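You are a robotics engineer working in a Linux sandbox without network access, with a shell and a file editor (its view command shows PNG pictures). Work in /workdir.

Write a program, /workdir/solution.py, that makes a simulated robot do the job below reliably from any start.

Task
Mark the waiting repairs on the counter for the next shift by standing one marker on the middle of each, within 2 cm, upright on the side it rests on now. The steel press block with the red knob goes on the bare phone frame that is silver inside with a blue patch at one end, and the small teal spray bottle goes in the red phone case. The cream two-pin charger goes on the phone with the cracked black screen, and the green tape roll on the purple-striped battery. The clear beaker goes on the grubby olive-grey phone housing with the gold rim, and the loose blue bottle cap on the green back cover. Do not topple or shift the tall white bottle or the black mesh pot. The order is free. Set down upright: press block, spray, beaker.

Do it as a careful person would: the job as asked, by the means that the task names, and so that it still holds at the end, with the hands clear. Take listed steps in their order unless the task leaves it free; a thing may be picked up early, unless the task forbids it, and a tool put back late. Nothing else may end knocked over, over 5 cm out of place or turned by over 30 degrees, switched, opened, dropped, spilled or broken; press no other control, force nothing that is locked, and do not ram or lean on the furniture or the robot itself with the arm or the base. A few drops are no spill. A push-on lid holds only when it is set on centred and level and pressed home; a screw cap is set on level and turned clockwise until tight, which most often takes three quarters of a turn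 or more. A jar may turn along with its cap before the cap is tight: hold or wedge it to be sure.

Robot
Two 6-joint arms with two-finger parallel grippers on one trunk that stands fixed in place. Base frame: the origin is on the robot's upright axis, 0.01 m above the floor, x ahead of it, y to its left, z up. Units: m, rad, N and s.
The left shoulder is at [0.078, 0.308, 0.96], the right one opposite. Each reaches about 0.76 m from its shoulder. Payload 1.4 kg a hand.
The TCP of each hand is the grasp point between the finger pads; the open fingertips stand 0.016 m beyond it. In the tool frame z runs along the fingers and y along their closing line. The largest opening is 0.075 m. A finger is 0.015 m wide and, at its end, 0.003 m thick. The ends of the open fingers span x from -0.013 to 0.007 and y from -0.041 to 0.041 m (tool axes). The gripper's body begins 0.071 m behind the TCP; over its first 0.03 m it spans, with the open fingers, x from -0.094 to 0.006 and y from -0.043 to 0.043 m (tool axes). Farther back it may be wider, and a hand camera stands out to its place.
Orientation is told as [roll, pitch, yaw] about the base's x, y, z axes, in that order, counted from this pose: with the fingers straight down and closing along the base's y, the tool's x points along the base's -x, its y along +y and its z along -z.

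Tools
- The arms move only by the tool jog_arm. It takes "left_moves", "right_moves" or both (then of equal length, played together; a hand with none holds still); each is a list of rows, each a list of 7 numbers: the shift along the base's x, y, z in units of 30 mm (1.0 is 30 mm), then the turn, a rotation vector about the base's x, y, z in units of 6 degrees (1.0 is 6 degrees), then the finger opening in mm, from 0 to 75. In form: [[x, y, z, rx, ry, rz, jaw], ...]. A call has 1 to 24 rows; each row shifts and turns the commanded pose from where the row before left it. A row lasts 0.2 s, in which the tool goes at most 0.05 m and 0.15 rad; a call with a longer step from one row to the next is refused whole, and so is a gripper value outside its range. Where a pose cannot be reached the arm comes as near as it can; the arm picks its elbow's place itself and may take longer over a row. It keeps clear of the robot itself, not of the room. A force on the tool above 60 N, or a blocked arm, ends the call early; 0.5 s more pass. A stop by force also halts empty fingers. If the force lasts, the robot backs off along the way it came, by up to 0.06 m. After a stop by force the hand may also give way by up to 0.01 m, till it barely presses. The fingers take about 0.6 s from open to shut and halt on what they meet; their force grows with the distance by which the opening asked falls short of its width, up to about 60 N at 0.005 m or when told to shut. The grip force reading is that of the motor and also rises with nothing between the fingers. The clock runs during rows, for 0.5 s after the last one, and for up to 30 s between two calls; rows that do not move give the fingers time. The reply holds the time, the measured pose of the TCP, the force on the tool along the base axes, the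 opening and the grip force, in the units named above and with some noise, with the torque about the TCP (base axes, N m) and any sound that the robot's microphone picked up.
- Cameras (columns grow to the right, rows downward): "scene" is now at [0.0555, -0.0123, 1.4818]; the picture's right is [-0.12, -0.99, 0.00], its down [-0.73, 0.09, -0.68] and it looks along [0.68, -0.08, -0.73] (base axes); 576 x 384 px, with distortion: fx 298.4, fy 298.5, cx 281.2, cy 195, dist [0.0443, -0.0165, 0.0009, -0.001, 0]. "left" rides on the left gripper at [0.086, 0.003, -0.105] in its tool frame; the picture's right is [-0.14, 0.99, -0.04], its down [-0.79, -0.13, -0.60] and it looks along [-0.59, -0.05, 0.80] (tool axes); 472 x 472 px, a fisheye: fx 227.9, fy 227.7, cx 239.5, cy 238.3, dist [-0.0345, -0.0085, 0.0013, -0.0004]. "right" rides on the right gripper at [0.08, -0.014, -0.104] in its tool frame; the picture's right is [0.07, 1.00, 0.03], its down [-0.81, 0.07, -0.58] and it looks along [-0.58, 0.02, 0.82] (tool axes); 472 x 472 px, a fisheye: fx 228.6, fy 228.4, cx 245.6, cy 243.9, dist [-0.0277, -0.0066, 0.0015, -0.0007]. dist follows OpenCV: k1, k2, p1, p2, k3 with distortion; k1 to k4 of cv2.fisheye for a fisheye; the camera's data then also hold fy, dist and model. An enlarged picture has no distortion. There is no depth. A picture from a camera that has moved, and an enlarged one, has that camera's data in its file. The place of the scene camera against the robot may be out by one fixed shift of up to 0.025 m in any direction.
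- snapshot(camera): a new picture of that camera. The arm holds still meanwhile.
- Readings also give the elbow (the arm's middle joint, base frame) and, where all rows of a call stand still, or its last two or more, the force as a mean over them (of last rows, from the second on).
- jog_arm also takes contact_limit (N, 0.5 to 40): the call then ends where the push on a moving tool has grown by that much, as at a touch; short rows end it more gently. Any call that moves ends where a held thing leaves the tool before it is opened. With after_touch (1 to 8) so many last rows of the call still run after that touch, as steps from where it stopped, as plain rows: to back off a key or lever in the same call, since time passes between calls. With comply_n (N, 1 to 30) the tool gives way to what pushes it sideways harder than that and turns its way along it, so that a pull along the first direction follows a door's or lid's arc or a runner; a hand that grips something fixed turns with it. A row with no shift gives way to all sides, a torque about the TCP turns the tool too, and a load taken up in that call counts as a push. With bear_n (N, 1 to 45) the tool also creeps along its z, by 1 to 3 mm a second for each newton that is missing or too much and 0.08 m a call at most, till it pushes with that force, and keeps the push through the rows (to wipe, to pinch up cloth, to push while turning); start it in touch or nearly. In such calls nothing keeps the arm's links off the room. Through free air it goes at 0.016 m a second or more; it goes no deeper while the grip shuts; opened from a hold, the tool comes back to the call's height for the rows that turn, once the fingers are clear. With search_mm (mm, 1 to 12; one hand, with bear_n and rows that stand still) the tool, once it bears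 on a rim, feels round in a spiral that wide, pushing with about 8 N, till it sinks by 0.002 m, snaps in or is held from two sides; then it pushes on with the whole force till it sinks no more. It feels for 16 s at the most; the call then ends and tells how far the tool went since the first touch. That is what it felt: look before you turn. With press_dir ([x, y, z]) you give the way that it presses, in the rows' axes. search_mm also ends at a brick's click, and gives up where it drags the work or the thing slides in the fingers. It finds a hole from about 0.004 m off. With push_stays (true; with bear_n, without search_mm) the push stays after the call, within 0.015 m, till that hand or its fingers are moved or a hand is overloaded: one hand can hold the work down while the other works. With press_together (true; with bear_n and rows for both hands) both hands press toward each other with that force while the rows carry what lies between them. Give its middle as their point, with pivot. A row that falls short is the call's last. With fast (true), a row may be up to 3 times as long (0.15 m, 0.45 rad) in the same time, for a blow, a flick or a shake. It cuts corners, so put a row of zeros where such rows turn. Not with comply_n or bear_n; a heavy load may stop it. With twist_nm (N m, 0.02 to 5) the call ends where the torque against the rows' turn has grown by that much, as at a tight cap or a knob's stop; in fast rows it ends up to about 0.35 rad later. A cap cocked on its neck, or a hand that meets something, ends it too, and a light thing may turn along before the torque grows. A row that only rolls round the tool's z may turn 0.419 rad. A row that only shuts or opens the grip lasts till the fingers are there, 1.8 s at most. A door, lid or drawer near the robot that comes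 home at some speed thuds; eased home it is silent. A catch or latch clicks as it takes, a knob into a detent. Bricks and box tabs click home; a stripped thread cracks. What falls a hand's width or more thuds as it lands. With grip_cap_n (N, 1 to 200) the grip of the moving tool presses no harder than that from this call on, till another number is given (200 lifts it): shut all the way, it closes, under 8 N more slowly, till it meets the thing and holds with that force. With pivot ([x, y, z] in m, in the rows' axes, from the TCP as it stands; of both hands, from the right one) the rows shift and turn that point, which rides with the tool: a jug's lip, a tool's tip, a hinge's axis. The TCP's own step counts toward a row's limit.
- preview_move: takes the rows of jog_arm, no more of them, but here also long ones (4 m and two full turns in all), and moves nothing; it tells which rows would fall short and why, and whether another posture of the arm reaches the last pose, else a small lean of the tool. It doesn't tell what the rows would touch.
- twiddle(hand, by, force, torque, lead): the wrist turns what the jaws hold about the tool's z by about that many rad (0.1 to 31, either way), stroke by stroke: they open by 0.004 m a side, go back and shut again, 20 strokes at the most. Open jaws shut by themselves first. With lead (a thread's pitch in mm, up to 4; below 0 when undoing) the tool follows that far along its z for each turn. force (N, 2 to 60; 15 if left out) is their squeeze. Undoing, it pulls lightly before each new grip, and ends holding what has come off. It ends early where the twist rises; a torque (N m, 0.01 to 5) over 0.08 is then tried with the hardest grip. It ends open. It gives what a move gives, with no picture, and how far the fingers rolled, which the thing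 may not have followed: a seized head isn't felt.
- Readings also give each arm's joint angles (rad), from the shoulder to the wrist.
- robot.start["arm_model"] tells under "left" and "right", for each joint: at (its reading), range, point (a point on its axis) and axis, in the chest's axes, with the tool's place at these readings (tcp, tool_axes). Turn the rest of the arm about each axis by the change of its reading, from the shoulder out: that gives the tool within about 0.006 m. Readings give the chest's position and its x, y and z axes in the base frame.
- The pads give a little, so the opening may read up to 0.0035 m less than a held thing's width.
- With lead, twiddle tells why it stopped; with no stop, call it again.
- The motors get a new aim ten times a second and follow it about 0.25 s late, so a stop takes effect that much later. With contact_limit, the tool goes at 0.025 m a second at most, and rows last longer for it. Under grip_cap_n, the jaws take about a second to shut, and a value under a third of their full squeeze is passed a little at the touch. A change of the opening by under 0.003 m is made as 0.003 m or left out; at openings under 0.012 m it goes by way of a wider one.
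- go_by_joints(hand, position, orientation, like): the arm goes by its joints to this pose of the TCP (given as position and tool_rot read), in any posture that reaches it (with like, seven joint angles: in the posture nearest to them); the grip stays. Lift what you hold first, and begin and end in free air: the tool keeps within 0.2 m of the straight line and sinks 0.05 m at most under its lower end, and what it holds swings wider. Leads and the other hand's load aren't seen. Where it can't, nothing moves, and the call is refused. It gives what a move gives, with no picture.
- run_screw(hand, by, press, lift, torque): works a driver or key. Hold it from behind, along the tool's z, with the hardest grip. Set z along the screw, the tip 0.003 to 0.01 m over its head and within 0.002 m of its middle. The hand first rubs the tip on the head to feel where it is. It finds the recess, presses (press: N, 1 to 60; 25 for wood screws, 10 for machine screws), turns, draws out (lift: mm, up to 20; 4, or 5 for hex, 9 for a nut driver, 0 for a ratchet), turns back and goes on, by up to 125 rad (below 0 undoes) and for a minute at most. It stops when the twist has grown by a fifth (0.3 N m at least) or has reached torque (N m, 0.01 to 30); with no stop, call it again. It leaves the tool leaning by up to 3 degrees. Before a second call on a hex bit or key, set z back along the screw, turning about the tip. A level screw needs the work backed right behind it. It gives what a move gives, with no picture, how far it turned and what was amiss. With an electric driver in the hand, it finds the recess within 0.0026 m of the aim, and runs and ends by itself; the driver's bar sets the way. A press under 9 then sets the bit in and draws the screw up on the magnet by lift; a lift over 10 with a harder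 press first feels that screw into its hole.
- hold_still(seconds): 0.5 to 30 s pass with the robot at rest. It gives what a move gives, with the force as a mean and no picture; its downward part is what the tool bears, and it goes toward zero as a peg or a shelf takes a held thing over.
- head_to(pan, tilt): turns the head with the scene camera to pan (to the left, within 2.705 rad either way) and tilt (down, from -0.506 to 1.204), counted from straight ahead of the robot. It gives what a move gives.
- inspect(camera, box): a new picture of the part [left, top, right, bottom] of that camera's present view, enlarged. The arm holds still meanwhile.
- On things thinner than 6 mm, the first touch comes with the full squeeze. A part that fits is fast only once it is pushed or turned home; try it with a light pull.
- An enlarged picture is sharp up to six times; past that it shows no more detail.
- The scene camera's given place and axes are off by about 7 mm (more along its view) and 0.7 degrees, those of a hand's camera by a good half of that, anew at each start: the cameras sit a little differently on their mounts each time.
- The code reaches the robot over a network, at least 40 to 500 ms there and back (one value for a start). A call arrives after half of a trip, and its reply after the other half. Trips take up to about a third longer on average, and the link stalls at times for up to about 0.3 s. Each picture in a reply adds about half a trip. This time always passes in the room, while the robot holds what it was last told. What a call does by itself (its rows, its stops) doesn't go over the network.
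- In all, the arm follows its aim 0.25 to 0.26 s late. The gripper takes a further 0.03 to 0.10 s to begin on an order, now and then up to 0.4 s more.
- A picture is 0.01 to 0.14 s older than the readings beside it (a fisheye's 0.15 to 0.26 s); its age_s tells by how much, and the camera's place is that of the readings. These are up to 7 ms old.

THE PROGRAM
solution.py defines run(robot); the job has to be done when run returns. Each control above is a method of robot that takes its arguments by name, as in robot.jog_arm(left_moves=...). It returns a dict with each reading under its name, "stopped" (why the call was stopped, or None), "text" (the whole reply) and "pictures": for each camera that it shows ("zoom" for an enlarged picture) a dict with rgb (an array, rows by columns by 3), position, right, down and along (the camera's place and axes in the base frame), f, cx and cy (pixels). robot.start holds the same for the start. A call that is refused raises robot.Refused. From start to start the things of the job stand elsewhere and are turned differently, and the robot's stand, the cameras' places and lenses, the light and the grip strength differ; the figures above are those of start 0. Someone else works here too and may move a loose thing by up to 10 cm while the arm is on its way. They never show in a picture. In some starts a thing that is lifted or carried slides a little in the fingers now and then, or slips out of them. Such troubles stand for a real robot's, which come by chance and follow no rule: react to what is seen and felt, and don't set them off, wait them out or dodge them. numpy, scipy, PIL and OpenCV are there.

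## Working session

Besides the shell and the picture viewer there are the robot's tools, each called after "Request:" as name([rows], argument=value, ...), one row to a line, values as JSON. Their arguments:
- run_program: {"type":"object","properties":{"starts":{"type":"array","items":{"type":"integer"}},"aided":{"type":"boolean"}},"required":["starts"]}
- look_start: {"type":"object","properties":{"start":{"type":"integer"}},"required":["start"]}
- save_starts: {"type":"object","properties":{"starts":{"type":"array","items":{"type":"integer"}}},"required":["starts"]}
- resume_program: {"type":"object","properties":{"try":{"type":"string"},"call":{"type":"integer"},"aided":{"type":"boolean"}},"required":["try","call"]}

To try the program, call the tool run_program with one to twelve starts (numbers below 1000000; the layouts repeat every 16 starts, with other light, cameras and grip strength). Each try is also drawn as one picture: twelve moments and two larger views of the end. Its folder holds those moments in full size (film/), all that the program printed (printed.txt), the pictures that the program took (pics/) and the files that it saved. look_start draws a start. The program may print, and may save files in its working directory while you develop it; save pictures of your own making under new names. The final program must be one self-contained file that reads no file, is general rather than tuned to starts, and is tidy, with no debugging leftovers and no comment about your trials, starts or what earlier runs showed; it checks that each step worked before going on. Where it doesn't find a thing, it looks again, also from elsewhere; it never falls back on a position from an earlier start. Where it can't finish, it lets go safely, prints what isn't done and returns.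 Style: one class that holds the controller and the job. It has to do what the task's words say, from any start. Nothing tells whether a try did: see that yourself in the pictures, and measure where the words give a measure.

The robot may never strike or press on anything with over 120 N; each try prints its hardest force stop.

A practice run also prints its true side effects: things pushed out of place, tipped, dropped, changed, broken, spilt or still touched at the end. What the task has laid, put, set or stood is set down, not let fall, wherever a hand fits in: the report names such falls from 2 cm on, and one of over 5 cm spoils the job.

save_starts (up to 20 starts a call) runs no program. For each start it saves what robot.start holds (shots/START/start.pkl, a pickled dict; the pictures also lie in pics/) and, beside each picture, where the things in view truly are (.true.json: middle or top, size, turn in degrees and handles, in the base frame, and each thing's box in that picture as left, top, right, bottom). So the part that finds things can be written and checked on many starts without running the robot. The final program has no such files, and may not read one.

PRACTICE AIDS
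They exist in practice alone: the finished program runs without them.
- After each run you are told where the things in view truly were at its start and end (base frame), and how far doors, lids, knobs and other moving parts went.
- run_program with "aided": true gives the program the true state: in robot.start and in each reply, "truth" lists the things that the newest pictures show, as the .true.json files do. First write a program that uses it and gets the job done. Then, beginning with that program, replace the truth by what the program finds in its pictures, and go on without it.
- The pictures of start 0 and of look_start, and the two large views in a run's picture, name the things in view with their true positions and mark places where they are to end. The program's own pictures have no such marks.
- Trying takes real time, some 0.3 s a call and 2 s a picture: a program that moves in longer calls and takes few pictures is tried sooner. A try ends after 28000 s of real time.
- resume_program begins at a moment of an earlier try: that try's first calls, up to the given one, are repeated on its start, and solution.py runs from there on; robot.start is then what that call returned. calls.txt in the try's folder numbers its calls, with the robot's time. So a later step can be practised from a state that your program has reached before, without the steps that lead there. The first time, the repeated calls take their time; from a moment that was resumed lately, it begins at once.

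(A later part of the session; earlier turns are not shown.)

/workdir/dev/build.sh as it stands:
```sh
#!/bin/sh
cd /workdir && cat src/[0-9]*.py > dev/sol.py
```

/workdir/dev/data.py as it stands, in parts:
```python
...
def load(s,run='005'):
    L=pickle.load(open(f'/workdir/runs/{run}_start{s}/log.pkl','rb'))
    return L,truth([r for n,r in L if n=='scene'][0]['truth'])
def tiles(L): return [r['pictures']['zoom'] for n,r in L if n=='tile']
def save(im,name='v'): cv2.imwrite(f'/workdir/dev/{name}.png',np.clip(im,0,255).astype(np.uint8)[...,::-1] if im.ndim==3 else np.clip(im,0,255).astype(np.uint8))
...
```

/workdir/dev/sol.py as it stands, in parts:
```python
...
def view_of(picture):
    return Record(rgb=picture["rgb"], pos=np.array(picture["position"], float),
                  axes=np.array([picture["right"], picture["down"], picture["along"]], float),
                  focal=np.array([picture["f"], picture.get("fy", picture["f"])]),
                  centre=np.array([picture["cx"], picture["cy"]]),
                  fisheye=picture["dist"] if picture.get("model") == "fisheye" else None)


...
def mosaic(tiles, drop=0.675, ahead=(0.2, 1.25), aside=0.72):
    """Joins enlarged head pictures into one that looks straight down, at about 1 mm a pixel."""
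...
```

```bash
cd /workdir && cat src/30_vision.py
```

```text
# ---------------------------------------------------------------- pictures

def view_of(picture):
    return Record(rgb=picture["rgb"], pos=np.array(picture["position"], float),
                  axes=np.array([picture["right"], picture["down"], picture["along"]], float),
                  focal=np.array([picture["f"], picture.get("fy", picture["f"])]),
                  centre=np.array([picture["cx"], picture["cy"]]),
                  fisheye=picture["dist"] if picture.get("model") == "fisheye" else None)


def project(view, points):
    local = (points - view.pos) @ view.axes.T
    if view.fisheye is None:
        return local[..., :2] / np.maximum(local[..., 2:], 1e-4) * view.focal + view.centre
    off_axis = np.linalg.norm(local[..., :2], axis=-1, keepdims=True) + 1e-12
    angle = np.minimum(np.arctan2(off_axis, local[..., 2:]), 1.6)
    bent = angle * np.polyval([*view.fisheye[::-1], 1], angle ** 2)
    return local[..., :2] * bent / off_axis * view.focal + view.centre


def sample(image, pixels):
    """Bilinear samples; zero outside the picture."""
    flat = pixels.reshape(-1, 2).astype(np.float32)
    rows = np.pad(flat, ((0, 1024 - len(flat) % 1024), (0, 0))).reshape(-1, 1024, 2)
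    values = cv2.remap(image, rows, None, cv2.INTER_LINEAR)
    return values.reshape(-1, *image.shape[2:])[:len(flat)].reshape(pixels.shape[:-1] + image.shape[2:])


def mosaic(tiles, drop=0.675, ahead=(0.2, 1.25), aside=0.72):
    """Joins enlarged head pictures into one that looks straight down, at about 1 mm a pixel."""
    size = int((ahead[1] - ahead[0]) * 1000), int(aside * 2000)
    view = Record(rgb=np.zeros((*size, 3), np.uint8), pos=tiles[0].pos, fisheye=None,
                  axes=np.array([[0, -1, 0], [-1, 0, 0], [0, 0, -1.0]]),
                  focal=np.full(2, drop * 1000), centre=np.array([aside, ahead[1]]) * 1000)
    pixels = grid(np.arange(size[0]), np.arange(size[1]))[:, ::-1]
    points = view.pos + np.c_[(pixels - view.centre) / view.focal, np.ones(len(pixels))] @ view.axes
    depth = np.zeros(size)
    for tile in tiles:
        at = project(tile, points).reshape(*size, 2).astype(np.float32)
        inset = np.minimum(at, np.array(tile.rgb.shape[1::-1]) - 1 - at).min(-1)
        better = inset > depth
        view.rgb[better] = cv2.remap(tile.rgb, at, None, cv2.INTER_CUBIC, borderMode=cv2.BORDER_REPLICATE)[better]
        depth = np.maximum(depth, inset)
    return read_colours(view, depth > 0)


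def read_colours(view, shown):
    """Adds a 0..1 map for each named colour, freed of the camera's cast and brightness."""
    smooth = cv2.GaussianBlur(view.rgb.astype(np.float32), (0, 0), 0.8) + 6
    red, green, blue = cv2.split(np.log(smooth))
    a, b, light = red - green, blue - green, smooth.mean(2)
    woody = shown & (a > 0.2) & (b < -0.3)
    light = light / np.percentile(light[woody if woody.sum() > 500 else shown], 60)
    cast = np.array([0.02, -0.04])
    for width in (0.22, 0.14, 0.1):
        neutral = shown & (light > 1.05) & (np.hypot(a - cast[0], b - cast[1]) < width)
        if neutral.sum() > 200:
            cast = np.array([np.median(a[neutral]), np.median(b[neutral])])
    a, b = a - float(cast[0]), b - float(cast[1])
    warm, leafy = (a - b) / 2 ** 0.5, -(a + b) / 6 ** 0.5
    hue, strength = np.degrees(np.arctan2(leafy, warm)), np.hypot(warm, leafy)

    def tone(middle, spread, least):
        off = np.abs((hue - middle + 180) % 360 - 180)
        return ramp(off, spread + 7, spread - 7) * ramp(strength, 0.7 * least, 1.3 * least)

    def disc(size):
        return cv2.getStructuringElement(cv2.MORPH_ELLIPSE, (size, size))

    grey = ramp(strength, 0.26, 0.15)
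    colours = {
        "solid": 1 - tone(4, 20, 0.3) * ramp(light, 0.25, 0.4),
        "red": ramp(a, 0.5, 0.75) * ramp(a + b, 0.3, 0.55),
        "green": tone(84, 36, 0.19), "jade": tone(132, 25, 0.11), "blue": tone(181, 20, 0.33),
        "teal": tone(156, 24, 0.1) * ramp(light, 0.7, 1.0), "purple": tone(-115, 32, 0.19),
        "grey": grey, "white": grey * ramp(light, 0.9, 1.25),
        "cream": grey * ramp(light, 0.8, 1.15) * ramp(warm, -0.01, 0.025),
        "olive": ramp(strength, 0.33, 0.24) * ramp(warm, 0.02, 0.07) * ramp(light, 0.35, 0.5) * ramp(light, 1.4, 1.1),
        "black": grey * ramp(light, 0.95, 0.7), "dark": ramp(light, 0.7, 0.45),
        "line": ramp(1 - light / cv2.morphologyEx(light, cv2.MORPH_CLOSE, disc(9)), 0.08, 0.4),
        "streak": ramp(cv2.morphologyEx(light - warm, cv2.MORPH_TOPHAT, disc(9)), 0.15, 0.5),
    }
    colours["cool"], colours["shade"] = ramp(warm, 0.62, 0.15), -np.log(light)
    colours["pale"] = colours["cool"] * ramp(light, 0.35, 0.75)
    for name in ("line", "streak", "blue", "purple", "white"):
        colours["near " + name] = cv2.GaussianBlur(cv2.dilate(colours[name], disc(5)), (0, 0), 1)
    view.colours = colours
    view.shades = cv2.merge([0.6 * light, warm * np.sqrt(light), 1.5 * leafy * np.sqrt(light)])
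    view.shown = cv2.erode(shown.astype(np.float32), disc(5))
    return view


# ---------------------------------------------------------------- fitting models to pictures

def cue_score(view, name, locate):
    """How well the colours suit a model, for each of the placements that locate() makes."""
    total = 0
    for points, colour, weight in MODELS[name].cues:
        pixels = project(view, locate(points))
        shown = sample(view.shown, pixels)
        found = (sample(view.colours[colour], pixels) * shown).sum(-1)
        total = total + weight * found / np.maximum(shown.sum(-1), 0.4 * len(points))
    return total


def search(view, name, spots, count=3):
    """The likeliest upright placements of a thing among the spots, well apart, best first."""
    model = MODELS[name]
    points, colour, _ = model.cues[0]
    core = points[np.argsort(np.hypot(points[:, 0], points[:, 1]))[:max(12, len(points) // 3)]]
    hint = sample(view.colours[colour], project(view, spots[:, None] + core)).mean(1)
    spots = spots[hint > 0.3]
    if not len(spots):
        return []
    scores = np.array([cue_score(view, name, lambda p: spots[:, None] + p @ yawed(yaw).T) for yaw in model.yaws])
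    best = []
    for _ in range(count):
        yaw, spot = np.unravel_index(scores.argmax(), scores.shape)
        if scores[yaw, spot] < 0.3:
            break
        best.append(new_thing(name, spots[spot], model.yaws[yaw]))
        scores[:, np.linalg.norm(spots - spots[spot], axis=1) < 0.03] = 0
    return best


def contour(eye, corners):
    """The corners of a convex solid that bound it as seen from the eye, in order."""
    along = unit(corners.mean(0) - eye)
    right = unit(np.cross(along, [0.1, 1, 0.2]) + 1e-6)
    local = (corners - eye) @ np.array([right, np.cross(along, right), along]).T
    flat = local[:, :2] / np.maximum(local[:, 2:], 1e-3)
    return corners[cv2.convexHull((1000 * flat).astype(np.float32), returnPoints=False)[:, 0]]


def trace(loop, step=0.003):
    """Evenly spaced points along a closed line, and its direction at each."""
    closed = np.vstack([loop, loop[:1]])
    run = np.r_[0, np.cumsum(np.linalg.norm(np.diff(closed, axis=0), axis=1))]
    at = np.linspace(0, run[-1], max(12, int(run[-1] / step)), endpoint=False)
    points, ahead = (np.stack([np.interp(s, run, c) for c in closed.T], 1) for s in (at, at + 1e-4))
    return points, unit(ahead - points)


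def cover_mask(view, solids, grow=2):
    """Where convex solids hide the picture."""
    mask = np.zeros(view.rgb.shape[:2], np.float32)
    for corners in solids:
        pixels = np.round(project(view, trace(contour(view.pos, corners))[0])).astype(np.int32)
        cv2.fillPoly(mask, [pixels], 1)
        cv2.polylines(mask, [pixels], True, 1, 2 * grow + 1)
    return mask


def solids_of(things):
    return [placed(thing, corners) for thing in things for corners, _ in MODELS[thing.name].parts]


def in_front(view, thing, things):
    """The other things that can hide this one."""
    def distance(t):
        return np.linalg.norm((t.pos - view.pos)[:2])
    return [t for t in things if t.name != thing.name and t.name not in FLATS and t.name != "beaker"
            and (thing.name in FLATS or distance(t) < distance(thing))]


def outline(view, thing, things=(), weight=1.0):
    """The visible stretches of a thing's outline."""
    stretches = []
    solids = solids_of([thing])
    others = solids_of(in_front(view, thing, things))
    for index, (_, colour) in enumerate(MODELS[thing.name].parts):
        if colour is None:
            continue
        own = [] if colour == "line" else solids[:index] + solids[index + 1:]
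        points, along = trace(solids[index] if colour == "line" else contour(view.pos, solids[index]))
        if thing.name == "block" and index == 0:
            own = []
        free = sample(view.shown * (1 - cover_mask(view, own + others)), project(view, points)) > 0.9
        if free.any():
            stretches.append(Record(points=points[free], along=along[free], colour=colour,
                                    weight=weight, name=thing.name))
    return stretches


def find_edges(view, points, along, colour, reach):
    """Looks across an outline for the true edge: pixels, normals and how clear each edge is."""
    pixels = project(view, points)
    normals = unit(project(view, points + 1e-4 * along) - pixels)[:, ::-1] * [1, -1]
    offsets = np.arange(-reach - 3, reach + 3.1, 0.5)
    across = pixels[:, None] + offsets[:, None] * normals[:, None]
    member = sample(view.colours[colour], across)
    shades = sample(view.shades, across)
    if colour == "line":
        level = shades[..., 0] + 0.05
        clarity = 2 * member[:, 6:-6] * (1 - level[:, 6:-6] / np.minimum(level[:, :-12], level[:, 12:]))
    else:
        fall = (member[:, :-12] + member[:, 3:-9] - member[:, 9:-3] - member[:, 12:]) / 2
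        clarity = 3 * np.linalg.norm(shades[:, 8:-4] - shades[:, 4:-8], axis=-1) * ramp(fall, 0.1, 0.6)
    clarity = clarity * (sample(view.shown, across)[:, 6:-6] > 0.9)
    offsets = offsets[6:-6]
    peaks = (clarity[:, 1:-1] >= clarity[:, :-2]) & (clarity[:, 1:-1] > clarity[:, 2:])
    favour = clarity[:, 1:-1] * peaks * np.exp(-0.7 * (offsets[1:-1] / reach) ** 2)
    rows, best = np.arange(len(points)), favour.argmax(1) + 1
    before, peak, after = (clarity[rows, best + k] for k in (-1, 0, 1))
    shift = offsets[best] + np.clip(0.25 * (after - before) / (2 * peak - before - after + 1e-6), -0.5, 0.5)
    return pixels + shift[:, None] * normals, normals, ramp(peak, 0.06, 0.3) * (favour.max(1) > 0)


def align(view, stretches, pivot, freedom, reaches, start=None):
    """The motion about the pivot (shift, turn, growth) that lays outlines on the picture's edges.

    freedom holds how large each of its seven numbers is expected to be. Also gives, for each
    thing, the share of its outline that found an edge.
    """
    def moved(points, m):
        return pivot + m[:3] + (1 + m[6]) * (points - pivot) @ turn(m[3:6]).T

    freedom = np.array(freedom, float)
    free = np.flatnonzero(freedom)
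    motion = np.zeros(7) if start is None else np.array(start, float)
    if not stretches:
        return motion, {}
    points = np.vstack([s.points for s in stretches])
    names = np.concatenate([[s.name] * len(s.points) for s in stretches])
    weights = np.concatenate([[s.weight] * len(s.points) for s in stretches])
    for reach in reaches:
        edges = [find_edges(view, moved(s.points, motion), s.along @ turn(motion[3:6]).T, s.colour, reach)
                 for s in stretches]
        goal, normals, clarity = (np.concatenate(part) for part in zip(*edges))

        def misses(m):
            return ((project(view, moved(points, m)) - goal) * normals).sum(1)

        for softness in (0.5, 0.3, 0.2):
            miss = misses(motion)
            slopes = np.stack([(misses(motion + 1e-5 * np.eye(7)[k]) - miss) / 1e-5 for k in free], 1)
            trust = 0.5 * weights * clarity / (1 + (miss / max(softness * reach, 0.8)) ** 2)
            prior = freedom[free] ** -2.0
            motion[free] -= np.linalg.solve((slopes.T * trust) @ slopes + np.diag(prior),
                                            (slopes.T * trust) @ miss + prior * motion[free])
    met = (np.abs(misses(motion)) < 1.8) & (clarity > 0.2)
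    return motion, {str(name): float(met[names == name].mean()) for name in set(names)
                    if (names == name).sum() >= 10}


def refine(view, thing, things=(), reaches=(8, 5, 3), growth=0.02):
    """The thing slid and turned on the counter to suit the picture, with its score and support."""
    for stage in (reaches, reaches[-1:]):
        spin = 0.15 if len(MODELS[thing.name].yaws) > 1 else 0
        motion, support = align(view, outline(view, thing, things), thing.pos,
                                [0.01, 0.01, 0, 0, 0, spin, growth], stage)
        thing = changed(thing, pos=thing.pos + motion[:3], rot=turn(motion[3:6]) @ thing.rot,
                        scale=float(np.clip(thing.scale * (1 + motion[6]), 0.9, 1.1)))
    open_view = changed(view, shown=view.shown * (1 - cover_mask(view, solids_of(in_front(view, thing, things)))))
    return changed(thing, support=support.get(thing.name, 0.0),
                   score=float(cue_score(open_view, thing.name, lambda p: placed(thing, p))))


def detect(view, name, things, level, known=None):
    """Finds a thing: where it was known to be if it is still there, else anywhere on the counter."""
    def merit(thing):
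        return thing.score + 0.5 * thing.support

    def seated(thing):
        """Raised along the line of sight onto whatever flat thing lies under it."""
        rise = (floor_under(thing, others, level) - thing.pos[2]) / (view.pos[2] - thing.pos[2])
        return changed(thing, pos=thing.pos + rise * (view.pos - thing.pos))

    others = [t for t in things if t.name != name]
    growth = 0.02 if known is None else 0
    if known is not None:
        again = seated(refine(view, known, others, growth=0))
        if again.score > 0.65 and again.support > 0.7:
            return again
    step = 0.003 if name in ("beaker", "charger") else 0.005
    spots = grid(np.arange(0.3, 1.08 if name in ("bottle", "pot") else 0.9, step), np.arange(-0.58, 0.65, step), [level])
    open_view = view
    if name in FLATS:
        for other in others:
            if other.name in FLATS:
                spots = spots[np.linalg.norm((spots - other.pos)[:, :2], axis=1) > 0.05]
        tall = solids_of([t for t in others if t.name not in FLATS])
        open_view = changed(view, shown=view.shown * (1 - cover_mask(view, tall)))
    guesses = [changed(seated(g), scale=known.scale if known else 1.0) for g in search(open_view, name, spots)]
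    fits = [seated(refine(view, g, others, growth=growth)) for g in guesses] + ([again] if known else [])
    best = max(fits, key=merit, default=None)
    return best if best is not None and merit(best) > 0.95 and best.support > 0.5 else None


def floor_under(thing, things, level):
    """The height on which a thing stands."""
    if thing.name not in FLATS:
        for flat in things:
            if flat.name in FLATS and gap_to(flat, thing.pos * [1, 1, 0] + flat.pos * UP) < 0.002:
                return flat.pos[2] + MODELS[flat.name].seat
    return level


def seen_from(view, pivot, motion):
    """The camera moved so that the still world looks as if it had made the motion."""
    rot = turn(motion[3:6])
    return changed(view, pos=pivot + (view.pos - pivot - motion[:3]) @ rot, axes=view.axes @ rot)


def register(view, things, pivot, freedom, focus=None):
    """The true place of a hand camera on the map, and each thing's support from there."""
    rng = np.random.default_rng(0)
    seen = [t for t in things if sample(view.shown, project(view, placed(t, MODELS[t.name].cues[0][0]))).mean() > 0.3]
    mean, spread = np.zeros(6), np.diag(freedom ** 2)
    for _ in range(6):
        tries = rng.multivariate_normal(mean, spread, 400)
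        rots = turn(tries[:, 3:]).transpose(0, 2, 1)
        scores = -0.02 * ((tries / freedom) ** 2).sum(1)
        for t in seen:
            scores += cue_score(view, t.name, lambda p: pivot + tries[:, None, :3] + (placed(t, p) - pivot) @ rots)
        elite = tries[np.argsort(-scores)[:30]]
        mean, spread = elite.mean(0), np.cov(elite.T) + 0.15 * spread
    motion, support = np.r_[mean, 0], {}
    for reaches, emphasis in (((10, 7, 4), 1), ((4, 3), 3)):
        there = seen_from(view, pivot, motion)
        stretches = [s for t in things for s in
                     outline(there, t, things, emphasis if t.name == focus else 0.2 if t.name in LOOSE_FITS else 1)]
        motion, support = align(view, stretches, pivot, [*freedom, 0], reaches, motion)
    return seen_from(view, pivot, motion), support
```

```bash
cd /workdir && cat src/40_arm.py src/50_plan.py
```

```text
# ---------------------------------------------------------------- the arm and the gripper

SIDES = {"left": 1, "right": -1}
FINGERS_DOWN = np.diag([-1.0, 1.0, -1.0])
UPPER_ARM, FOREARM, FOREARM_RISE, WRIST_LINK = 0.264, 0.2522, 0.2402, 0.074
TCP_FROM_WRIST = np.array([0.044, 0, 0.1663])
JOINT_LOW = np.array([-1.5, -1.5, 0.33, -1.51, -1.45, -2.02])
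JOINT_HIGH = np.array([1.5, 2.0, 2.9, 1.51, 1.45, 2.02])
OPEN = 0.075
FINGER_EDGE = np.array([[0.006, 0.0144, -0.03], [0.006, 0.0064, -0.008], [0.006, 0.0034, 0.012],
                        [0.006, 0.0005, 0.016], [-0.003, 0, 0.016], [-0.047, 0.002, -0.03]])
FINGER_SECTIONS = [(0.016, -0.004, 0.003), (0.004, -0.016, 0.005), (-0.008, -0.027, 0.007), (-0.02, -0.038, 0.011),
                   (-0.035, -0.052, 0.017), (-0.052, -0.07, 0.025), (-0.07, -0.094, 0.028)]


def shoulder(hand):
    return np.array([0.06, 0.3 * SIDES[hand], 0.96])


def wrist_axes(swing, pitch, aside):
    """The tool's axes before its roll."""
    level = np.array([[0, 0, 1], [0, 1, 0], [-1.0, 0, 0]])
    return yawed(swing) @ turn(np.multiply.outer(pitch, [0, 1, 0])) @ yawed(aside) @ level


def forward(hand, joints):
    """Tool poses for rows of joint angles (swing, shoulder, elbow, wrist pitch, wrist aside, roll)."""
    swing, lean, elbow, bend, aside, roll = joints.T
    slope = lean + elbow - np.pi / 2
    pitch = slope + bend
    out = 0.02 + UPPER_ARM * np.sin(lean) + FOREARM * np.cos(slope - FOREARM_RISE) + WRIST_LINK * np.cos(pitch)
    up = UPPER_ARM * np.cos(lean) - FOREARM * np.sin(slope - FOREARM_RISE) - WRIST_LINK * np.sin(pitch)
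    rot = wrist_axes(swing, pitch, aside) @ yawed(roll)
    return shoulder(hand) + np.c_[out * np.cos(swing), out * np.sin(swing), up] + rot @ TCP_FROM_WRIST, rot


def inverse(hand, pos, rot, least_fold=0.0):
    """Joint angles for rows of tool poses; a pose out of reach keeps its axes and falls short."""
    wrist = pos - rot @ TCP_FROM_WRIST - shoulder(hand)
    swing = np.arctan2(wrist[:, 1], wrist[:, 0])
    along = np.einsum("nji,nj->ni", yawed(swing), rot[:, :, 2])
    pitch, aside = np.arctan2(-along[:, 2], along[:, 0]), np.arcsin(np.clip(along[:, 1], -1, 1))
    across = np.einsum("nji,nj->ni", wrist_axes(swing, pitch, aside), rot[:, :, 0])
    out = np.hypot(wrist[:, 0], wrist[:, 1]) - 0.02 - WRIST_LINK * np.cos(pitch)
    up = wrist[:, 2] + WRIST_LINK * np.sin(pitch)
    fold = np.arccos(np.clip((out ** 2 + up ** 2 - UPPER_ARM ** 2 - FOREARM ** 2) / (2 * UPPER_ARM * FOREARM), -1, 1))
    fold = np.maximum(fold, least_fold)
    lean = np.arctan2(out, up) - np.arctan2(FOREARM * np.sin(fold), UPPER_ARM + FOREARM * np.cos(fold))
    elbow = fold + FOREARM_RISE
    return np.c_[swing, lean, elbow, pitch - lean - elbow + np.pi / 2, aside, np.arctan2(across[:, 1], across[:, 0])]


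# An arm's error has nine numbers: what each joint truly stands at beyond its reading, and the
# shift from the base frame to the map.

def on_map(arm, joints, error=None):
    """True tool poses for rows of joint readings."""
    error = arm.error if error is None else error
    pos, rot = forward(arm.hand, joints + error[:6])
    return pos + error[6:], rot


def joints_for(arm, pos, rot):
    """Joint readings that bring the tool as near to rows of true poses as the arm can."""
    least_fold = max(0.06, JOINT_LOW[2] + arm.error[2] - FOREARM_RISE)
    for _ in range(3):
        wanted = inverse(arm.hand, pos - arm.error[6:], rot, least_fold) - arm.error[:6]
        joints = np.clip(wanted, JOINT_LOW, JOINT_HIGH)
        if np.abs(joints - wanted).max() < 1e-3:
            break
        rot = on_map(arm, joints)[1]
    return joints


def pose_gap(pose, other):
    return np.r_[pose[0] - other[0], turn_vector(pose[1] @ other[1].T)]


def pose_of(arm, error=None):
    """Where the tool truly is."""
    pos, rot = on_map(arm, arm.joints[None], error)
    return pos[0], rot[0]


def error_slopes(arm, error):
    return np.stack([pose_gap(pose_of(arm, error + 1e-5 * e), pose_of(arm, error)) / 1e-5 for e in np.eye(9)], 1)


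def learn_error(arm, seen_pose):
    """Kalman update of the arm's error from a tool pose that its camera has measured."""
    noise = np.diag(np.repeat([0.0004, 0.004], 3) ** 2)
    error = arm.error
    for _ in range(3):
        slopes = error_slopes(arm, error)
        gain = arm.doubt @ slopes.T @ np.linalg.inv(slopes @ arm.doubt @ slopes.T + noise)
        error = arm.error + gain @ (pose_gap(seen_pose, pose_of(arm, error)) + slopes @ (error - arm.error))
    arm.error, arm.doubt = error, arm.doubt - gain @ slopes @ arm.doubt


def leaning(heading, tilt):
    """Tool axes with a level closing line and the fingers leaning out toward the heading."""
    return yawed(heading) @ turn(np.multiply.outer(tilt, [0, -1, 0])) @ FINGERS_DOWN


def finger_points(opening, side):
    """Points on one finger, in tool axes."""
    rows = [[(0.007, 0, z), (0.007, thick, z), (back / 2, 0, z), (back / 2, thick, z), (back, 0.002, z)]
            for z, back, thick in FINGER_SECTIONS]
    return (np.vstack(rows) + [0, opening / 2, 0]) * [1, side, 1]


def finger_outline(opening):
    """The fingers' outline as their own camera sees it, in tool axes."""
    stretches = []
    for side in (1, -1):
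        line = ((FINGER_EDGE + [0, opening / 2, 0]) * [1, side, 1])[::-side]
        points, along = trace(line, 0.0015)
        front = points[:, 2] > -0.029
        stretches.append(Record(points=points[front], along=along[front], colour="shade", weight=1, name="fingers"))
    return stretches


def gripper_solids(opening):
    """Convex solids around the gripper as its own camera sees it, in tool axes."""
    fingers = [finger_points(opening, side) for side in (1, -1)]
    body = grid([-0.09, 0.008], [-0.07, 0.07], [-0.14, -0.066])
    return [part for finger in fingers for part in (finger[:20], finger[15:])] + [body]


def hand_points(arm, opening):
    """Points on the whole hand in tool axes, and the room that each should keep."""
    fingers = np.vstack([finger_points(opening, side) for side in (1, -1)])
    rails = grid([-0.094, -0.069, -0.044, -0.019, 0.006], np.linspace(-0.056, 0.056, 7), [-0.072])
    motor = np.vstack([circle(radius, z, 8) for radius, z in ((0.05, -0.095), (0.032, -0.125), (0.04, -0.166))])
    camera = arm.lens + grid(*[[-0.0115, 0.0115]] * 3) @ arm.lens_axes
    stalk = arm.lens * grid([0.25, 0.5, 0.75], [1], [1])
    points = np.vstack([fingers, rails, motor - [0.044, 0, 0], camera, stalk])
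    return points, np.interp(-points[:, 2], [-0.016, 0.03], [0.003, 0.012])


# ---------------------------------------------------------------- planning
# For each marker: the point of the pads that meets it (tool axes), the heights at which it may be
# taken (the first is best), how far the fingers may lean and best do (degrees), its width there,
# the openings to come with, and the squeeze.

TIP_PAD = (-0.001, 0, 0.008)
GRIPS = {
    "cap": Record(pad=TIP_PAD, heights=(0.011, 0.0135), tilts=(-20, 55, 15), width=0.039, openings=(0.06, 0.05), force=12),
    "tape": Record(pad=TIP_PAD, heights=(0.0135, 0.016, 0.018), tilts=(-20, 58, 20), width=0.062, openings=(OPEN,), force=20),
    "charger": Record(pad=TIP_PAD, heights=(0.0135, 0.018), tilts=(-30, 55, 15), width=0.03, openings=(0.052, 0.042), force=25),
    "block": Record(pad=(-0.005, 0, 0.001), heights=(0.0375,), tilts=(-20, 62, 25), width=0.032, openings=(0.056,), force=45),
    "spray": Record(pad=(-0.008, 0, -0.002), heights=(0.068, 0.078), tilts=(20, 78, 50), width=0.038,
                    openings=(0.064, 0.052), force=22),
    "beaker": Record(pad=(-0.004, 0, 0.002), heights=(0.079,), tilts=(0, 36, 22), width=0.005, openings=(0.032,), force=22),
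}
BEAKER_WALL = 0.031
CLEAR_HEIGHT = 0.185
IMPOSSIBLE = 100.0


def middle_of(thing):
    """The middle of a thing's foot; a charger's pins count for half."""
    return placed(thing, np.array([0.004 if thing.name == "charger" else 0, 0, 0]))


def held_as(thing, pos, rot):
    """The thing in the axes of a tool at this pose."""
    return changed(thing, pos=(thing.pos - pos) @ rot, rot=rot.T @ thing.rot)


def carried(load, pos, rot):
    """A held thing on the map."""
    return changed(load, pos=pos + rot @ load.pos, rot=rot @ load.rot)


def load_points(load):
    corners = np.vstack([corners for corners, _ in MODELS[load.name].parts])
    corners = corners[::max(1, len(corners) // 60) | 1]
    return placed(load, np.vstack([corners, corners[::2] * [1, 1, 0.5]]))


def crowding(world, points, room, ignore=(), lenient=()):
    """The cost of how near rows of point sets come to the counter and the things on it."""
    def lack(gaps, wanted):
        short = (np.maximum(wanted - gaps, 0) / wanted).max(-1)
        return 4 * short ** 2 + IMPOSSIBLE * np.maximum(short - 1, 0)

    cost = lack(points[..., 2] - world.level, room)
    low, high = points.min((0, 1)), points.max((0, 1))
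    for thing in world.things.values():
        if thing.name in ignore or np.linalg.norm((np.clip(thing.pos, low, high) - thing.pos)[:2]) > 0.12:
            continue
        gaps = gap_to(thing, points)
        if thing.name in lenient:
            cost = cost + lack(gaps, np.minimum(room, 0.005))
        elif thing.name in FLATS:
            cost = cost + lack(gaps - max(0, MODELS[thing.name].seat - 0.01), room)
        else:
            cost = cost + lack(gaps, room + 0.004) + np.exp(-np.maximum(gaps.min(-1), 0) / 0.015)
    return cost


def pose_cost(world, arm, pos, rot, opening, taking=None, ignore=()):
    """For rows of tool poses: the cost of crowding, how far the arm falls short, and its joints."""
    joints = joints_for(arm, pos, rot)
    got_pos, got_rot = on_map(arm, joints)
    short = np.linalg.norm(got_pos - pos, axis=1) + 0.1 * np.linalg.norm(got_rot - rot, axis=(1, 2))
    local, room = hand_points(arm, opening)
    points = got_pos[:, None] + local @ got_rot.transpose(0, 2, 1)
    wrist = got_pos - got_rot @ (TCP_FROM_WRIST + WRIST_LINK * UP)
    forearm = wrist[:, None] + np.linspace(0, 0.4, 9)[:, None] * (shoulder(arm.hand) - wrist)[:, None] - 0.035 * UP
    cost = crowding(world, np.concatenate([points, forearm], 1), np.r_[room, np.full(9, 0.012)], ignore, (taking,))
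    return cost, short, joints


def stand_cost(world, arm, pos, rot, opening, taking=None, ignore=()):
    """The cost of working at rows of tool poses and of coming straight down to them."""
    cost = np.full(len(pos), np.inf)
    joints = joints_for(arm, pos, rot)
    got_pos, got_rot = on_map(arm, joints)
    able = (np.linalg.norm(got_pos - pos, axis=1) < 0.0005) & (np.linalg.norm(got_rot - rot, axis=(1, 2)) < 0.01)
    if able.any():
        slack = np.minimum(joints - JOINT_LOW, JOINT_HIGH - joints)[able]
        ease = (ramp(slack, 0.3, 0) ** 2).sum(1) + 0.25 * joints[able, 4] ** 2 + 0.1 * joints[able, 5] ** 2
        column = [pose_cost(world, arm, pos[able] + rise * UP, rot[able], opening, taking, ignore)
                  for rise in (0, 0.025, 0.05, 0.09, 0.14)]
        cost[able] = ease + np.max([c for c, _, _ in column], 0) + 100 * column[2][1]
    return cost


def grasp_choices(world, arm, thing):
    """The best grasp for each way of holding a marker, cheapest first."""
    grip = GRIPS[thing.name]
    yaw = np.arctan2(thing.rot[1, 0], thing.rot[0, 0])
    headings = yaw + np.array([0, np.pi]) if thing.name == "charger" else np.radians(np.arange(-180, 180, 6))
    low, high, best = grip.tilts
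    tilts = np.r_[np.arange(low, 36, 6), np.arange(36, high + 1, 2)]
    ways = grid(tilts, grip.heights, (BEAKER_WALL, -BEAKER_WALL) if thing.name == "beaker" else (0,))
    tilt, height, aside = np.repeat(ways, len(headings), 0).T
    heading = np.tile(headings, len(ways))
    rot = leaning(heading, np.radians(tilt))
    pos = thing.pos + thing.scale * (height[:, None] * UP + aside[:, None] * rot[:, :, 1]) - rot @ grip.pad
    liking = ((tilt - best) / 35) ** 2 + 150 * (height - grip.heights[0])
    if thing.name == "beaker":
        liking += IMPOSSIBLE * (np.sign(aside) * np.sin(yaw - heading) > 0.45)
    costs = np.array([liking + 0.8 * rank + stand_cost(world, arm, pos, rot, opening, thing.name,
                                                       ("beaker",) if thing.name == "beaker" else ())
                      for rank, opening in enumerate(grip.openings)])
    picks = costs.min(0).reshape(len(ways), -1).argmin(1) + len(headings) * np.arange(len(ways))
    grasps = [Record(pos=pos[i], rot=rot[i], opening=grip.openings[costs[:, i].argmin()], cost=costs[:, i].min())
              for i in picks]
    return sorted((g for g in grasps if g.cost < IMPOSSIBLE), key=lambda g: g.cost)


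def seat_of(target):
    return target.pos + MODELS[target.name].seat * UP


def best_setting(world, arm, load, spot, opening, near=None):
    """The cheapest tool pose that stands a held marker upright on a spot, or a little short of it."""
    spins = np.radians(np.arange(0, 360, 6))
    if near is not None:
        now = near @ load.rot
        spins = spins + np.arctan2(now[1, 0] - now[0, 1], now[0, 0] + now[1, 1])
    spin, short, high = grid(spins, (0, 0.005, 0.01), (0, 0.007)).T
    rot = yawed(spin) @ load.rot.T
    inward = unit((shoulder(arm.hand) - spot) * [1, 1, 0])
    pos = spot + short[:, None] * inward + high[:, None] * UP - rot @ middle_of(load)
    cost = stand_cost(world, arm, pos, rot, opening, ignore=(load.name,)) + 4e4 * short ** 2 + 800 * high
    if near is not None:
        cost += np.linalg.norm(rot - near, axis=(1, 2))
    best = cost.argmin()
    return Record(pos=pos[best], rot=rot[best], cost=cost[best])


def best_route(world, arm, load, start, end):
    """The cheapest way to carry a marker from one tool pose to a little above another."""
    share = np.linspace(0, 1, 15)
    spin = turn_vector(end[1] @ start[1].T)
    spins = [spin] if abs(spin[2]) < 1.5 else [spin, spin - 2 * np.pi * unit(spin)]
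    across = unit(np.cross(end[0] - start[0], UP))
    cargo = load_points(load)
    hang = -(cargo @ end[1].T)[:, 2].min()
    best = Record(cost=np.inf)
    for height in (0.028, 0.04, 0.065, 0.115, 0.16):
        for bow, spin in ((b, s) for b in (0, 0.03, -0.03, 0.06, -0.06, 0.1, -0.1) for s in spins):
            effort = 25 * height + 6 * abs(bow)
            if effort >= best.cost:
                continue
            pos = start[0] + np.outer(share, end[0] - start[0]) + np.outer(bow * np.sin(np.pi * share), across)
            pos[:, 2] = world.level + height + hang
            rot = turn(np.outer(share, spin)) @ start[1]
            cost, short, joints = pose_cost(world, arm, pos, rot, GRIPS[load.name].width, ignore=(load.name,))
            pos, rot = on_map(arm, joints)
            cost += crowding(world, pos[:, None] + cargo @ rot.transpose(0, 2, 1), 0.014, (load.name,))
            total = (effort + cost[1:].max() + cost.mean() + 60 * short.max()
                     + IMPOSSIBLE * (np.abs(np.diff(joints, axis=0)).max() > 0.7))
            if total < best.cost:
                best = Record(cost=total, pos=pos, rot=rot)
    return best


def best_plan(world, arms, name):
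    """The cheapest arm and grasp that bring a marker to its repair, or None."""
    thing, spot = world.things[name], seat_of(world.things[JOBS[name]])
    plans = []
    for arm in arms:
        for grasp in grasp_choices(world, arm, thing):
            if plans and grasp.cost > min(p.cost for p in plans) + 1:
                break
            load = held_as(thing, grasp.pos, grasp.rot)
            setting = best_setting(world, arm, load, spot, grasp.opening)
            if setting.cost < IMPOSSIBLE:
                plans.append(Record(name=name, arm=arm, grasp=grasp, load=load, setting=setting,
                                    cost=grasp.cost + setting.cost))
    plans = sorted(plans, key=lambda p: p.cost)[:4]
    for plan in plans:
        plan.cost += best_route(world, plan.arm, plan.load, (plan.grasp.pos, plan.grasp.rot),
                                (plan.setting.pos, plan.setting.rot)).cost
    return min((p for p in plans if p.cost < IMPOSSIBLE), key=lambda p: p.cost, default=None)
```

```bash
cd /workdir && cat dev/t5.py dev/t6.py dev/data.py dev/t1.py && cat solution.py
```

```text
import sys,time,pickle; sys.path.insert(0,'/workdir/dev')
import data as D
from sol import *
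from t1 import draw
np.set_printoptions(precision=1,suppress=True,linewidth=220)
def tool(r,h): return np.array(r[h+'_position']),Rotation.from_euler('xyz',r[h+'_tool_rot']).as_matrix()@FINGERS_DOWN
def hand_view(pic,mount,p,R,w):
    v=changed(view_of(pic),pos=p+R@mount[0],axes=mount[1]@R.T)
    yy,xx=np.indices(v.rgb.shape[:2]);sh=np.hypot(xx-v.centre[0],yy-v.centre[1])<228
    if w is not None: sh&=cover_mask(v,[p+c@R.T for c in gripper_solids(w)])<.5
    return read_colours(v,sh)
ims=[]
for s in map(int,sys.argv[1:]):
    L,T=D.load(s);view=mosaic([view_of(p) for p in D.tiles(L)]);things={};level=.8
    for n in MODELS:
        t=detect(view,n,things.values(),level)
        if t: things[n]=t
        else: print('missing',n)
    k=np.median([things[n].scale for n in ('case','cover','frame','phone','battery')])
    for t in things.values(): t.pos=view.pos+(t.pos-view.pos)/k;t.scale/=k
    level=view.pos[2]+(level-view.pos[2])/k
    mo=np.mean([things[n].pos-[*T[n]['centre'][:2],T[n]['foot_top_z'][0]] for n in ('case','cover','frame','phone','battery')],0)
    print(s,'map off',mo*1e3,'scales',np.array([(t.scale-1)*100 for t in things.values()]))
    mount={};offs={}
    for h in SIDES:
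        p,R=tool(L[0][1],h);v0=view_of(L[0][1]['pictures'][h]);mount[h]=[R.T@(v0.pos-p),v0.axes@R];offs[h]=[]
    for n,r in L:
        if 't' in r: last=r
        if n=='cal':
            h,pic=list(r['pictures'].items())[0];v=hand_view(pic,mount[h],np.zeros(3),np.eye(3),None)
            m,sup=align(v,finger_outline(last[h+'_gripper_width']),np.zeros(3),[.004]*3+[0]*4,(14,10,6,4,3,3));offs[h].append(m[:3])
            if len(offs[h])==2: print('  cal',h,offs[h][0]*1e3,offs[h][1]*1e3,sup)
        if n=='hover':
            h,pic=list(r['pictures'].items())[0];p,R=tool(last,h);mt=[mount[h][0]-offs[h][0],mount[h][1]]
            t0=time.time();v=hand_view(pic,mt,p,R,.075)
            v2,sup=register(v,list(things.values()),p,.015,.05)
            R2=v2.axes.T@mt[1];p2=v2.pos-R2@mt[0]
            print('  ',h,(p2-p-mo)*1e3,np.degrees(turn_vector(R.T@R2)),' '.join(f'{k[:3]}{v*100:.0f}' for k,v in sup.items()),round(time.time()-t0,1))
            ims.append((draw(v2,list(things.values()))*(0.6+0.4*v2.shown[...,None]))[::-1,::-1][100:])
D.save(D.grid(ims[:8],4))
import sys,time,pickle,json; sys.path.insert(0,'/workdir/dev')
import data as D
from sol import *
np.set_printoptions(precision=2,suppress=True,linewidth=220)
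def true_world(s):
    T={}
    for c in ('scene','left','right'): T.update(D.truth([t for t in json.load(open(f'/workdir/shots/{s}/pics/000_{c}.true.json'))['things'] if 'yaw' in t and t['centre'][2]>0.78]))
    th={n:new_thing(n,[*t['centre'][:2],t['foot_top_z'][0]],np.radians(t['yaw'])) for n,t in T.items()}
    th['charger'].pos=placed(th['charger'],np.array([-.009,0,0]))
    if 'box' not in th: th['box']=new_thing('box',th['phone'].pos*.6+th['cover'].pos*.4+[.01,0,0],-np.pi/2)
    return Record(things=th,level=th['case'].pos[2])
def mk_arms(): return [Record(hand=h,error=np.zeros(9),lens=np.array([.085,0,-.105]),lens_axes=np.array([[0,1,0],[-.8,0,-.6],[-.6,0,.8]])) for h in SIDES]
def desc(p,w):
    tilt=np.degrees(np.arcsin(-p.grasp.rot[2,0]));hd=lambda R:np.degrees(np.arctan2(-R[0,1],R[1,1]))
    r=best_route(w,p.arm,p.load,(p.grasp.pos,p.grasp.rot),(p.setting.pos,p.setting.rot))
    e=(middle_of(carried(p.load,p.setting.pos,p.setting.rot))-seat_of(w.things[JOBS[p.name]]))*1e3
    return f"{p.name[:3]}{p.arm.hand[0].upper()} t{tilt:.0f} h{hd(p.grasp.rot):.0f}>{hd(p.setting.rot):.0f} z{(r.pos[7,2]-p.grasp.pos[2])*1e3:.0f} c{p.grasp.cost:.0f},{p.setting.cost:.0f},{r.cost:.0f}"+(f" e{np.hypot(*e[:2]):.0f},{e[2]:.0f}" if abs(e).max()>1 else '')
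if __name__=='__main__':
  for s in range(16):
    w=true_world(s);arms=mk_arms();o=[];t0=time.time()
    for n in JOBS:
        p=best_plan(w,arms,n)
        if p is None: o.append(n+' NONE');continue
        o.append(desc(p,w));w.things[n]=carried(p.load,p.setting.pos,p.setting.rot)
    print(s,' | '.join(o),round(time.time()-t0))
import pickle,numpy as np,cv2,glob
NAMES={'display press block':'block','blue phone frame':'frame','water bottle cap':'cap','phone back cover':'cover','insulating tape':'tape','purple-striped phone battery':'battery','phone charger':'charger','cracked phone':'phone','screen cleaner spray':'spray','phone case':'case','lab beaker':'beaker','old phone housing':'housing','distilled water bottle':'bottle','pen pot':'pot','flat display box':'box'}
def truth(lst):
    T={}
    for t in lst:
        if t['name'] in NAMES and not (t['name']=='phone back cover' and t.get('tilt',0)>90): T[NAMES[t['name']]]=t
    return T
def load(s,run='005'):
    L=pickle.load(open(f'/workdir/runs/{run}_start{s}/log.pkl','rb'))
    return L,truth([r for n,r in L if n=='scene'][0]['truth'])
def tiles(L): return [r['pictures']['zoom'] for n,r in L if n=='tile']
def save(im,name='v'): cv2.imwrite(f'/workdir/dev/{name}.png',np.clip(im,0,255).astype(np.uint8)[...,::-1] if im.ndim==3 else np.clip(im,0,255).astype(np.uint8))
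def grid(ims,n):
    ims=list(ims)
    while len(ims)%n: ims.append(np.zeros_like(ims[0]))
    return np.vstack([np.hstack(ims[i:i+n]) for i in range(0,len(ims),n)])
import sys,time; sys.path.insert(0,'/workdir/dev')
import data as D
from sol import *
np.set_printoptions(precision=3,suppress=True,linewidth=220)
def draw(view,things,k=1):
    im=cv2.resize(view.rgb,None,fx=k,fy=k,interpolation=cv2.INTER_CUBIC)
    for t in things:
        for s in outline(view,t,things):
            for u,v in (project(view,s.points)+.5)*k-.5: cv2.circle(im,(int(round(u)),int(round(v))),0 if k<2 else 1,(0,255,255),-1)
    return im
if __name__=='__main__':
  import collections,pickle
  S=collections.defaultdict(list);out={}
  for s in range(12):
    L,T=D.load(s);t0=time.time()
    view=mosaic([view_of(p) for p in D.tiles(L)]);t1=time.time()
    z=0.8;things={}
    for n in MODELS:
        st=0.003 if n in('beaker','charger') else 0.005
        spots=grid(np.arange(0.3,1.05 if n in('bottle','pot') else 0.9,st),np.arange(-0.58,0.65,st),[z])
        if n in FLATS:
            for o in things.values():
                if o.name in FLATS: spots=spots[np.linalg.norm((spots-o.pos)[:,:2],axis=1)>0.055]
        v=view if n not in FLATS else changed(view,shown=view.shown*(1-cover_mask(view,solids_of([t for t in things.values() if t.name not in FLATS]))))
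        c=sorted((refine(view,t,things.values()) for t in search(v,n,spots)),key=lambda t:-(t.score+0.5*t.support))
        if not c: S[n].append('none');continue
        things[n]=c[0]
        e=np.linalg.norm(c[0].pos[:2]-T[n]['centre'][:2]) if n in T else 0
        S[n].append(f"{'!!' if e>0.06 else ''}{c[0].score*100:.0f}/{c[0].support*100:.0f}"+(f"({c[1].score*100:.0f}/{c[1].support*100:.0f})" if len(c)>1 else ''))
    out[s]=things
  print(t1-t0,time.time()-t1)
  for n in S: print(n,' '.join(S[n]))
  for n in S: print(n,np.array([o[n].scale/np.median([o[k].scale for k in FLATS if k in o]) for o in out.values() if n in o]))
  pickle.dump(out,open('dev/det.pkl','wb'))
import numpy as np, pickle
def run(robot):
    log=[]
    def show(n,r):
        log.append((n,r))
        print(r['left_position'][2],r['left_tool_rot'][1],r['left_wrist_force'][2],(r['stopped'] or '')[:200],end=' | ')
        return r
    def go(p,o): return robot.go_by_joints(hand='left',position=p,orientation=o)
    go([0.64,0.47,1.0],[0,-1.2,0.28])
    go([0.64,0.47,0.88],[0,-1.2,0.28])
    for i in range(14):
        r=show('st',robot.jog_arm(left_moves=[[0,0,-5/30,0,0,0,75]]))
        if r['left_wrist_force'][2]>7: break
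    p=robot.snapshot(camera='left')['pictures']['left'];print(p['position'])
    go([0.64,0.47,0.92],[0,-1.2,0.28])
```

View /workdir/start0/pics/000_scene.png

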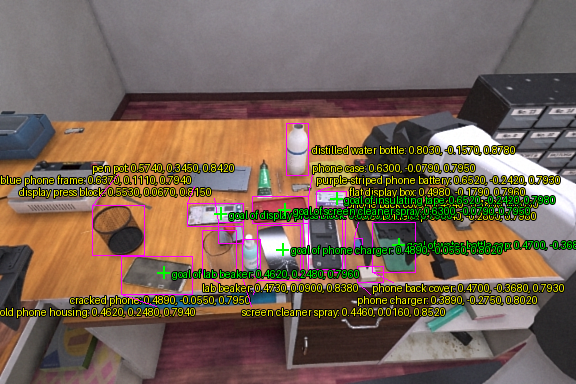

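```bash
cd /workdir && sh dev/build.sh && cat > dev/t7.py <<'E'
import sys; sys.path.insert(0,'/workdir/dev')
import data as D
from sol import *
ims=[]
for s in (0,1):
    L,T=D.load(s);view=mosaic([view_of(p) for p in D.tiles(L)]);ims.append(view.rgb[350:1000,100:1400])
D.save(np.vstack(ims))
L,T=D.load(0)
print([n for n,r in L])
r=L[0][1];print([k for k in r]); print(T['charger']); print(T['case'])
for n,r in L:
    if 'text' in r and n not in('start',): print(n,r['text'][:900]);break
E
python dev/t7.py; cat runs/005_start0/calls.txt | head -40; ls runs
```

```text
['start', 'go', 'cal', 'jaw', 'cal', 'jaw', 'go', 'go', 'cal', 'jaw', 'cal', 'jaw', 'go', 'head', 'scene', 'tile', 'tile', 'tile', 'tile', 'tile', 'tile', 'go', 'go', 'hold', 'hover', 'go', 'hold', 'hover', 'go', 'go', 'hold', 'hover', 'go', 'go', 'hold', 'hover']
['stopped', 'text', 't', 'left_position', 'left_tool_rot', 'left_wrist_force', 'left_torque', 'left_gripper_width', 'left_grip_force', 'left_joint angles', 'left_elbow', 'right_position', 'right_tool_rot', 'right_wrist_force', 'right_torque', 'right_gripper_width', 'right_grip_force', 'right_joint angles', 'right_elbow', 'chest position', 'chest axes', 'head pan, tilt', 'truth', 'pictures', 'arm_model']
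{'name': 'phone charger', 'centre': [0.389, -0.275, 0.802], 'size': [0.057, 0.03, 0.024], 'yaw': -91.0, 'tilt': 0, 'foot_top_z': [0.79, 0.814]}
{'name': 'phone case', 'centre': [0.63, -0.079, 0.795], 'size': [0.079, 0.164, 0.01], 'yaw': 1.0, 'tilt': 0, 'foot_top_z': [0.79, 0.8]}
go t: 1.4
left_position: [0.3805, 0.3324, 1.0805]
left_tool_rot: [0.009, -1.095, -0.002]
left_wrist_force: [1.6, 2.1, 3.6]
left_torque: [0.05, 0.09, -0.02]
left_gripper_width: 0.0751
left_grip_force: 0.0
left_joint angles: [-0.161, -0.552, 0.0, 2.182, 0.422, 1.435, -0.075]
left_elbow: [-0.057, 0.2808, 1.185]
right_position: [0.3154, -0.2364, 1.0017]
right_tool_rot: [0.007, 0.0, 0.0]
right_wrist_force: [0.3, -0.4, -0.4]
right_torque: [0.02, 0.01, -0.04]
right_gripper_width: 0.0751
right_grip_force: 0.1
right_joint angles: [0.206, 0.129, 0.0, 1.6, 1.408, 1.564, 0.206]
right_elbow: [0.113, -0.2889, 1.222]
chest position: [0.0, 0.0, 0.9598]
chest axes: [[1.0, 0.0, 0.0], [0.0, 1.0, 0.0], [0.0, 0.0, 1.0]]
head pan, tilt: [-0.12, 0.822]
1 1.4 s go_by_joints
2 1.7 s snapshot
3 3.5 s jog_arm
4 3.9 s snapshot
5 5.8 s jog_arm
6 7.6 s go_by_joints
7 9.1 s go_by_joints
8 9.4 s snapshot
9 11.3 s jog_arm
10 11.7 s snapshot
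11 13.6 s jog_arm
12 15.3 s go_by_joints
13 16.7 s head_to
14 17.2 s snapshot
15 17.8 s inspect
16 18.3 s inspect
17 18.9 s inspect
18 19.4 s inspect
19 19.9 s inspect
20 20.5 s inspect
21 22.4 s go_by_joints
22 23.6 s go_by_joints
23 25.0 s hold_still
24 25.4 s snapshot
25 26.7 s go_by_joints
26 28.0 s hold_still
27 28.4 s snapshot
28 30.1 s go_by_joints
29 31.4 s go_by_joints
30 32.8 s hold_still
31 33.2 s snapshot
32 34.9 s go_by_joints
33 37.3 s go_by_joints
34 38.7 s hold_still
35 39.0 s snapshot
002_start0
003_start0
004_start0
004_start1
005_start0
005_start1
005_start10
005_start11
005_start2
005_start3
005_start4
005_start5
005_start6
005_start7
005_start8
005_start9
006_start1
007_start1
```

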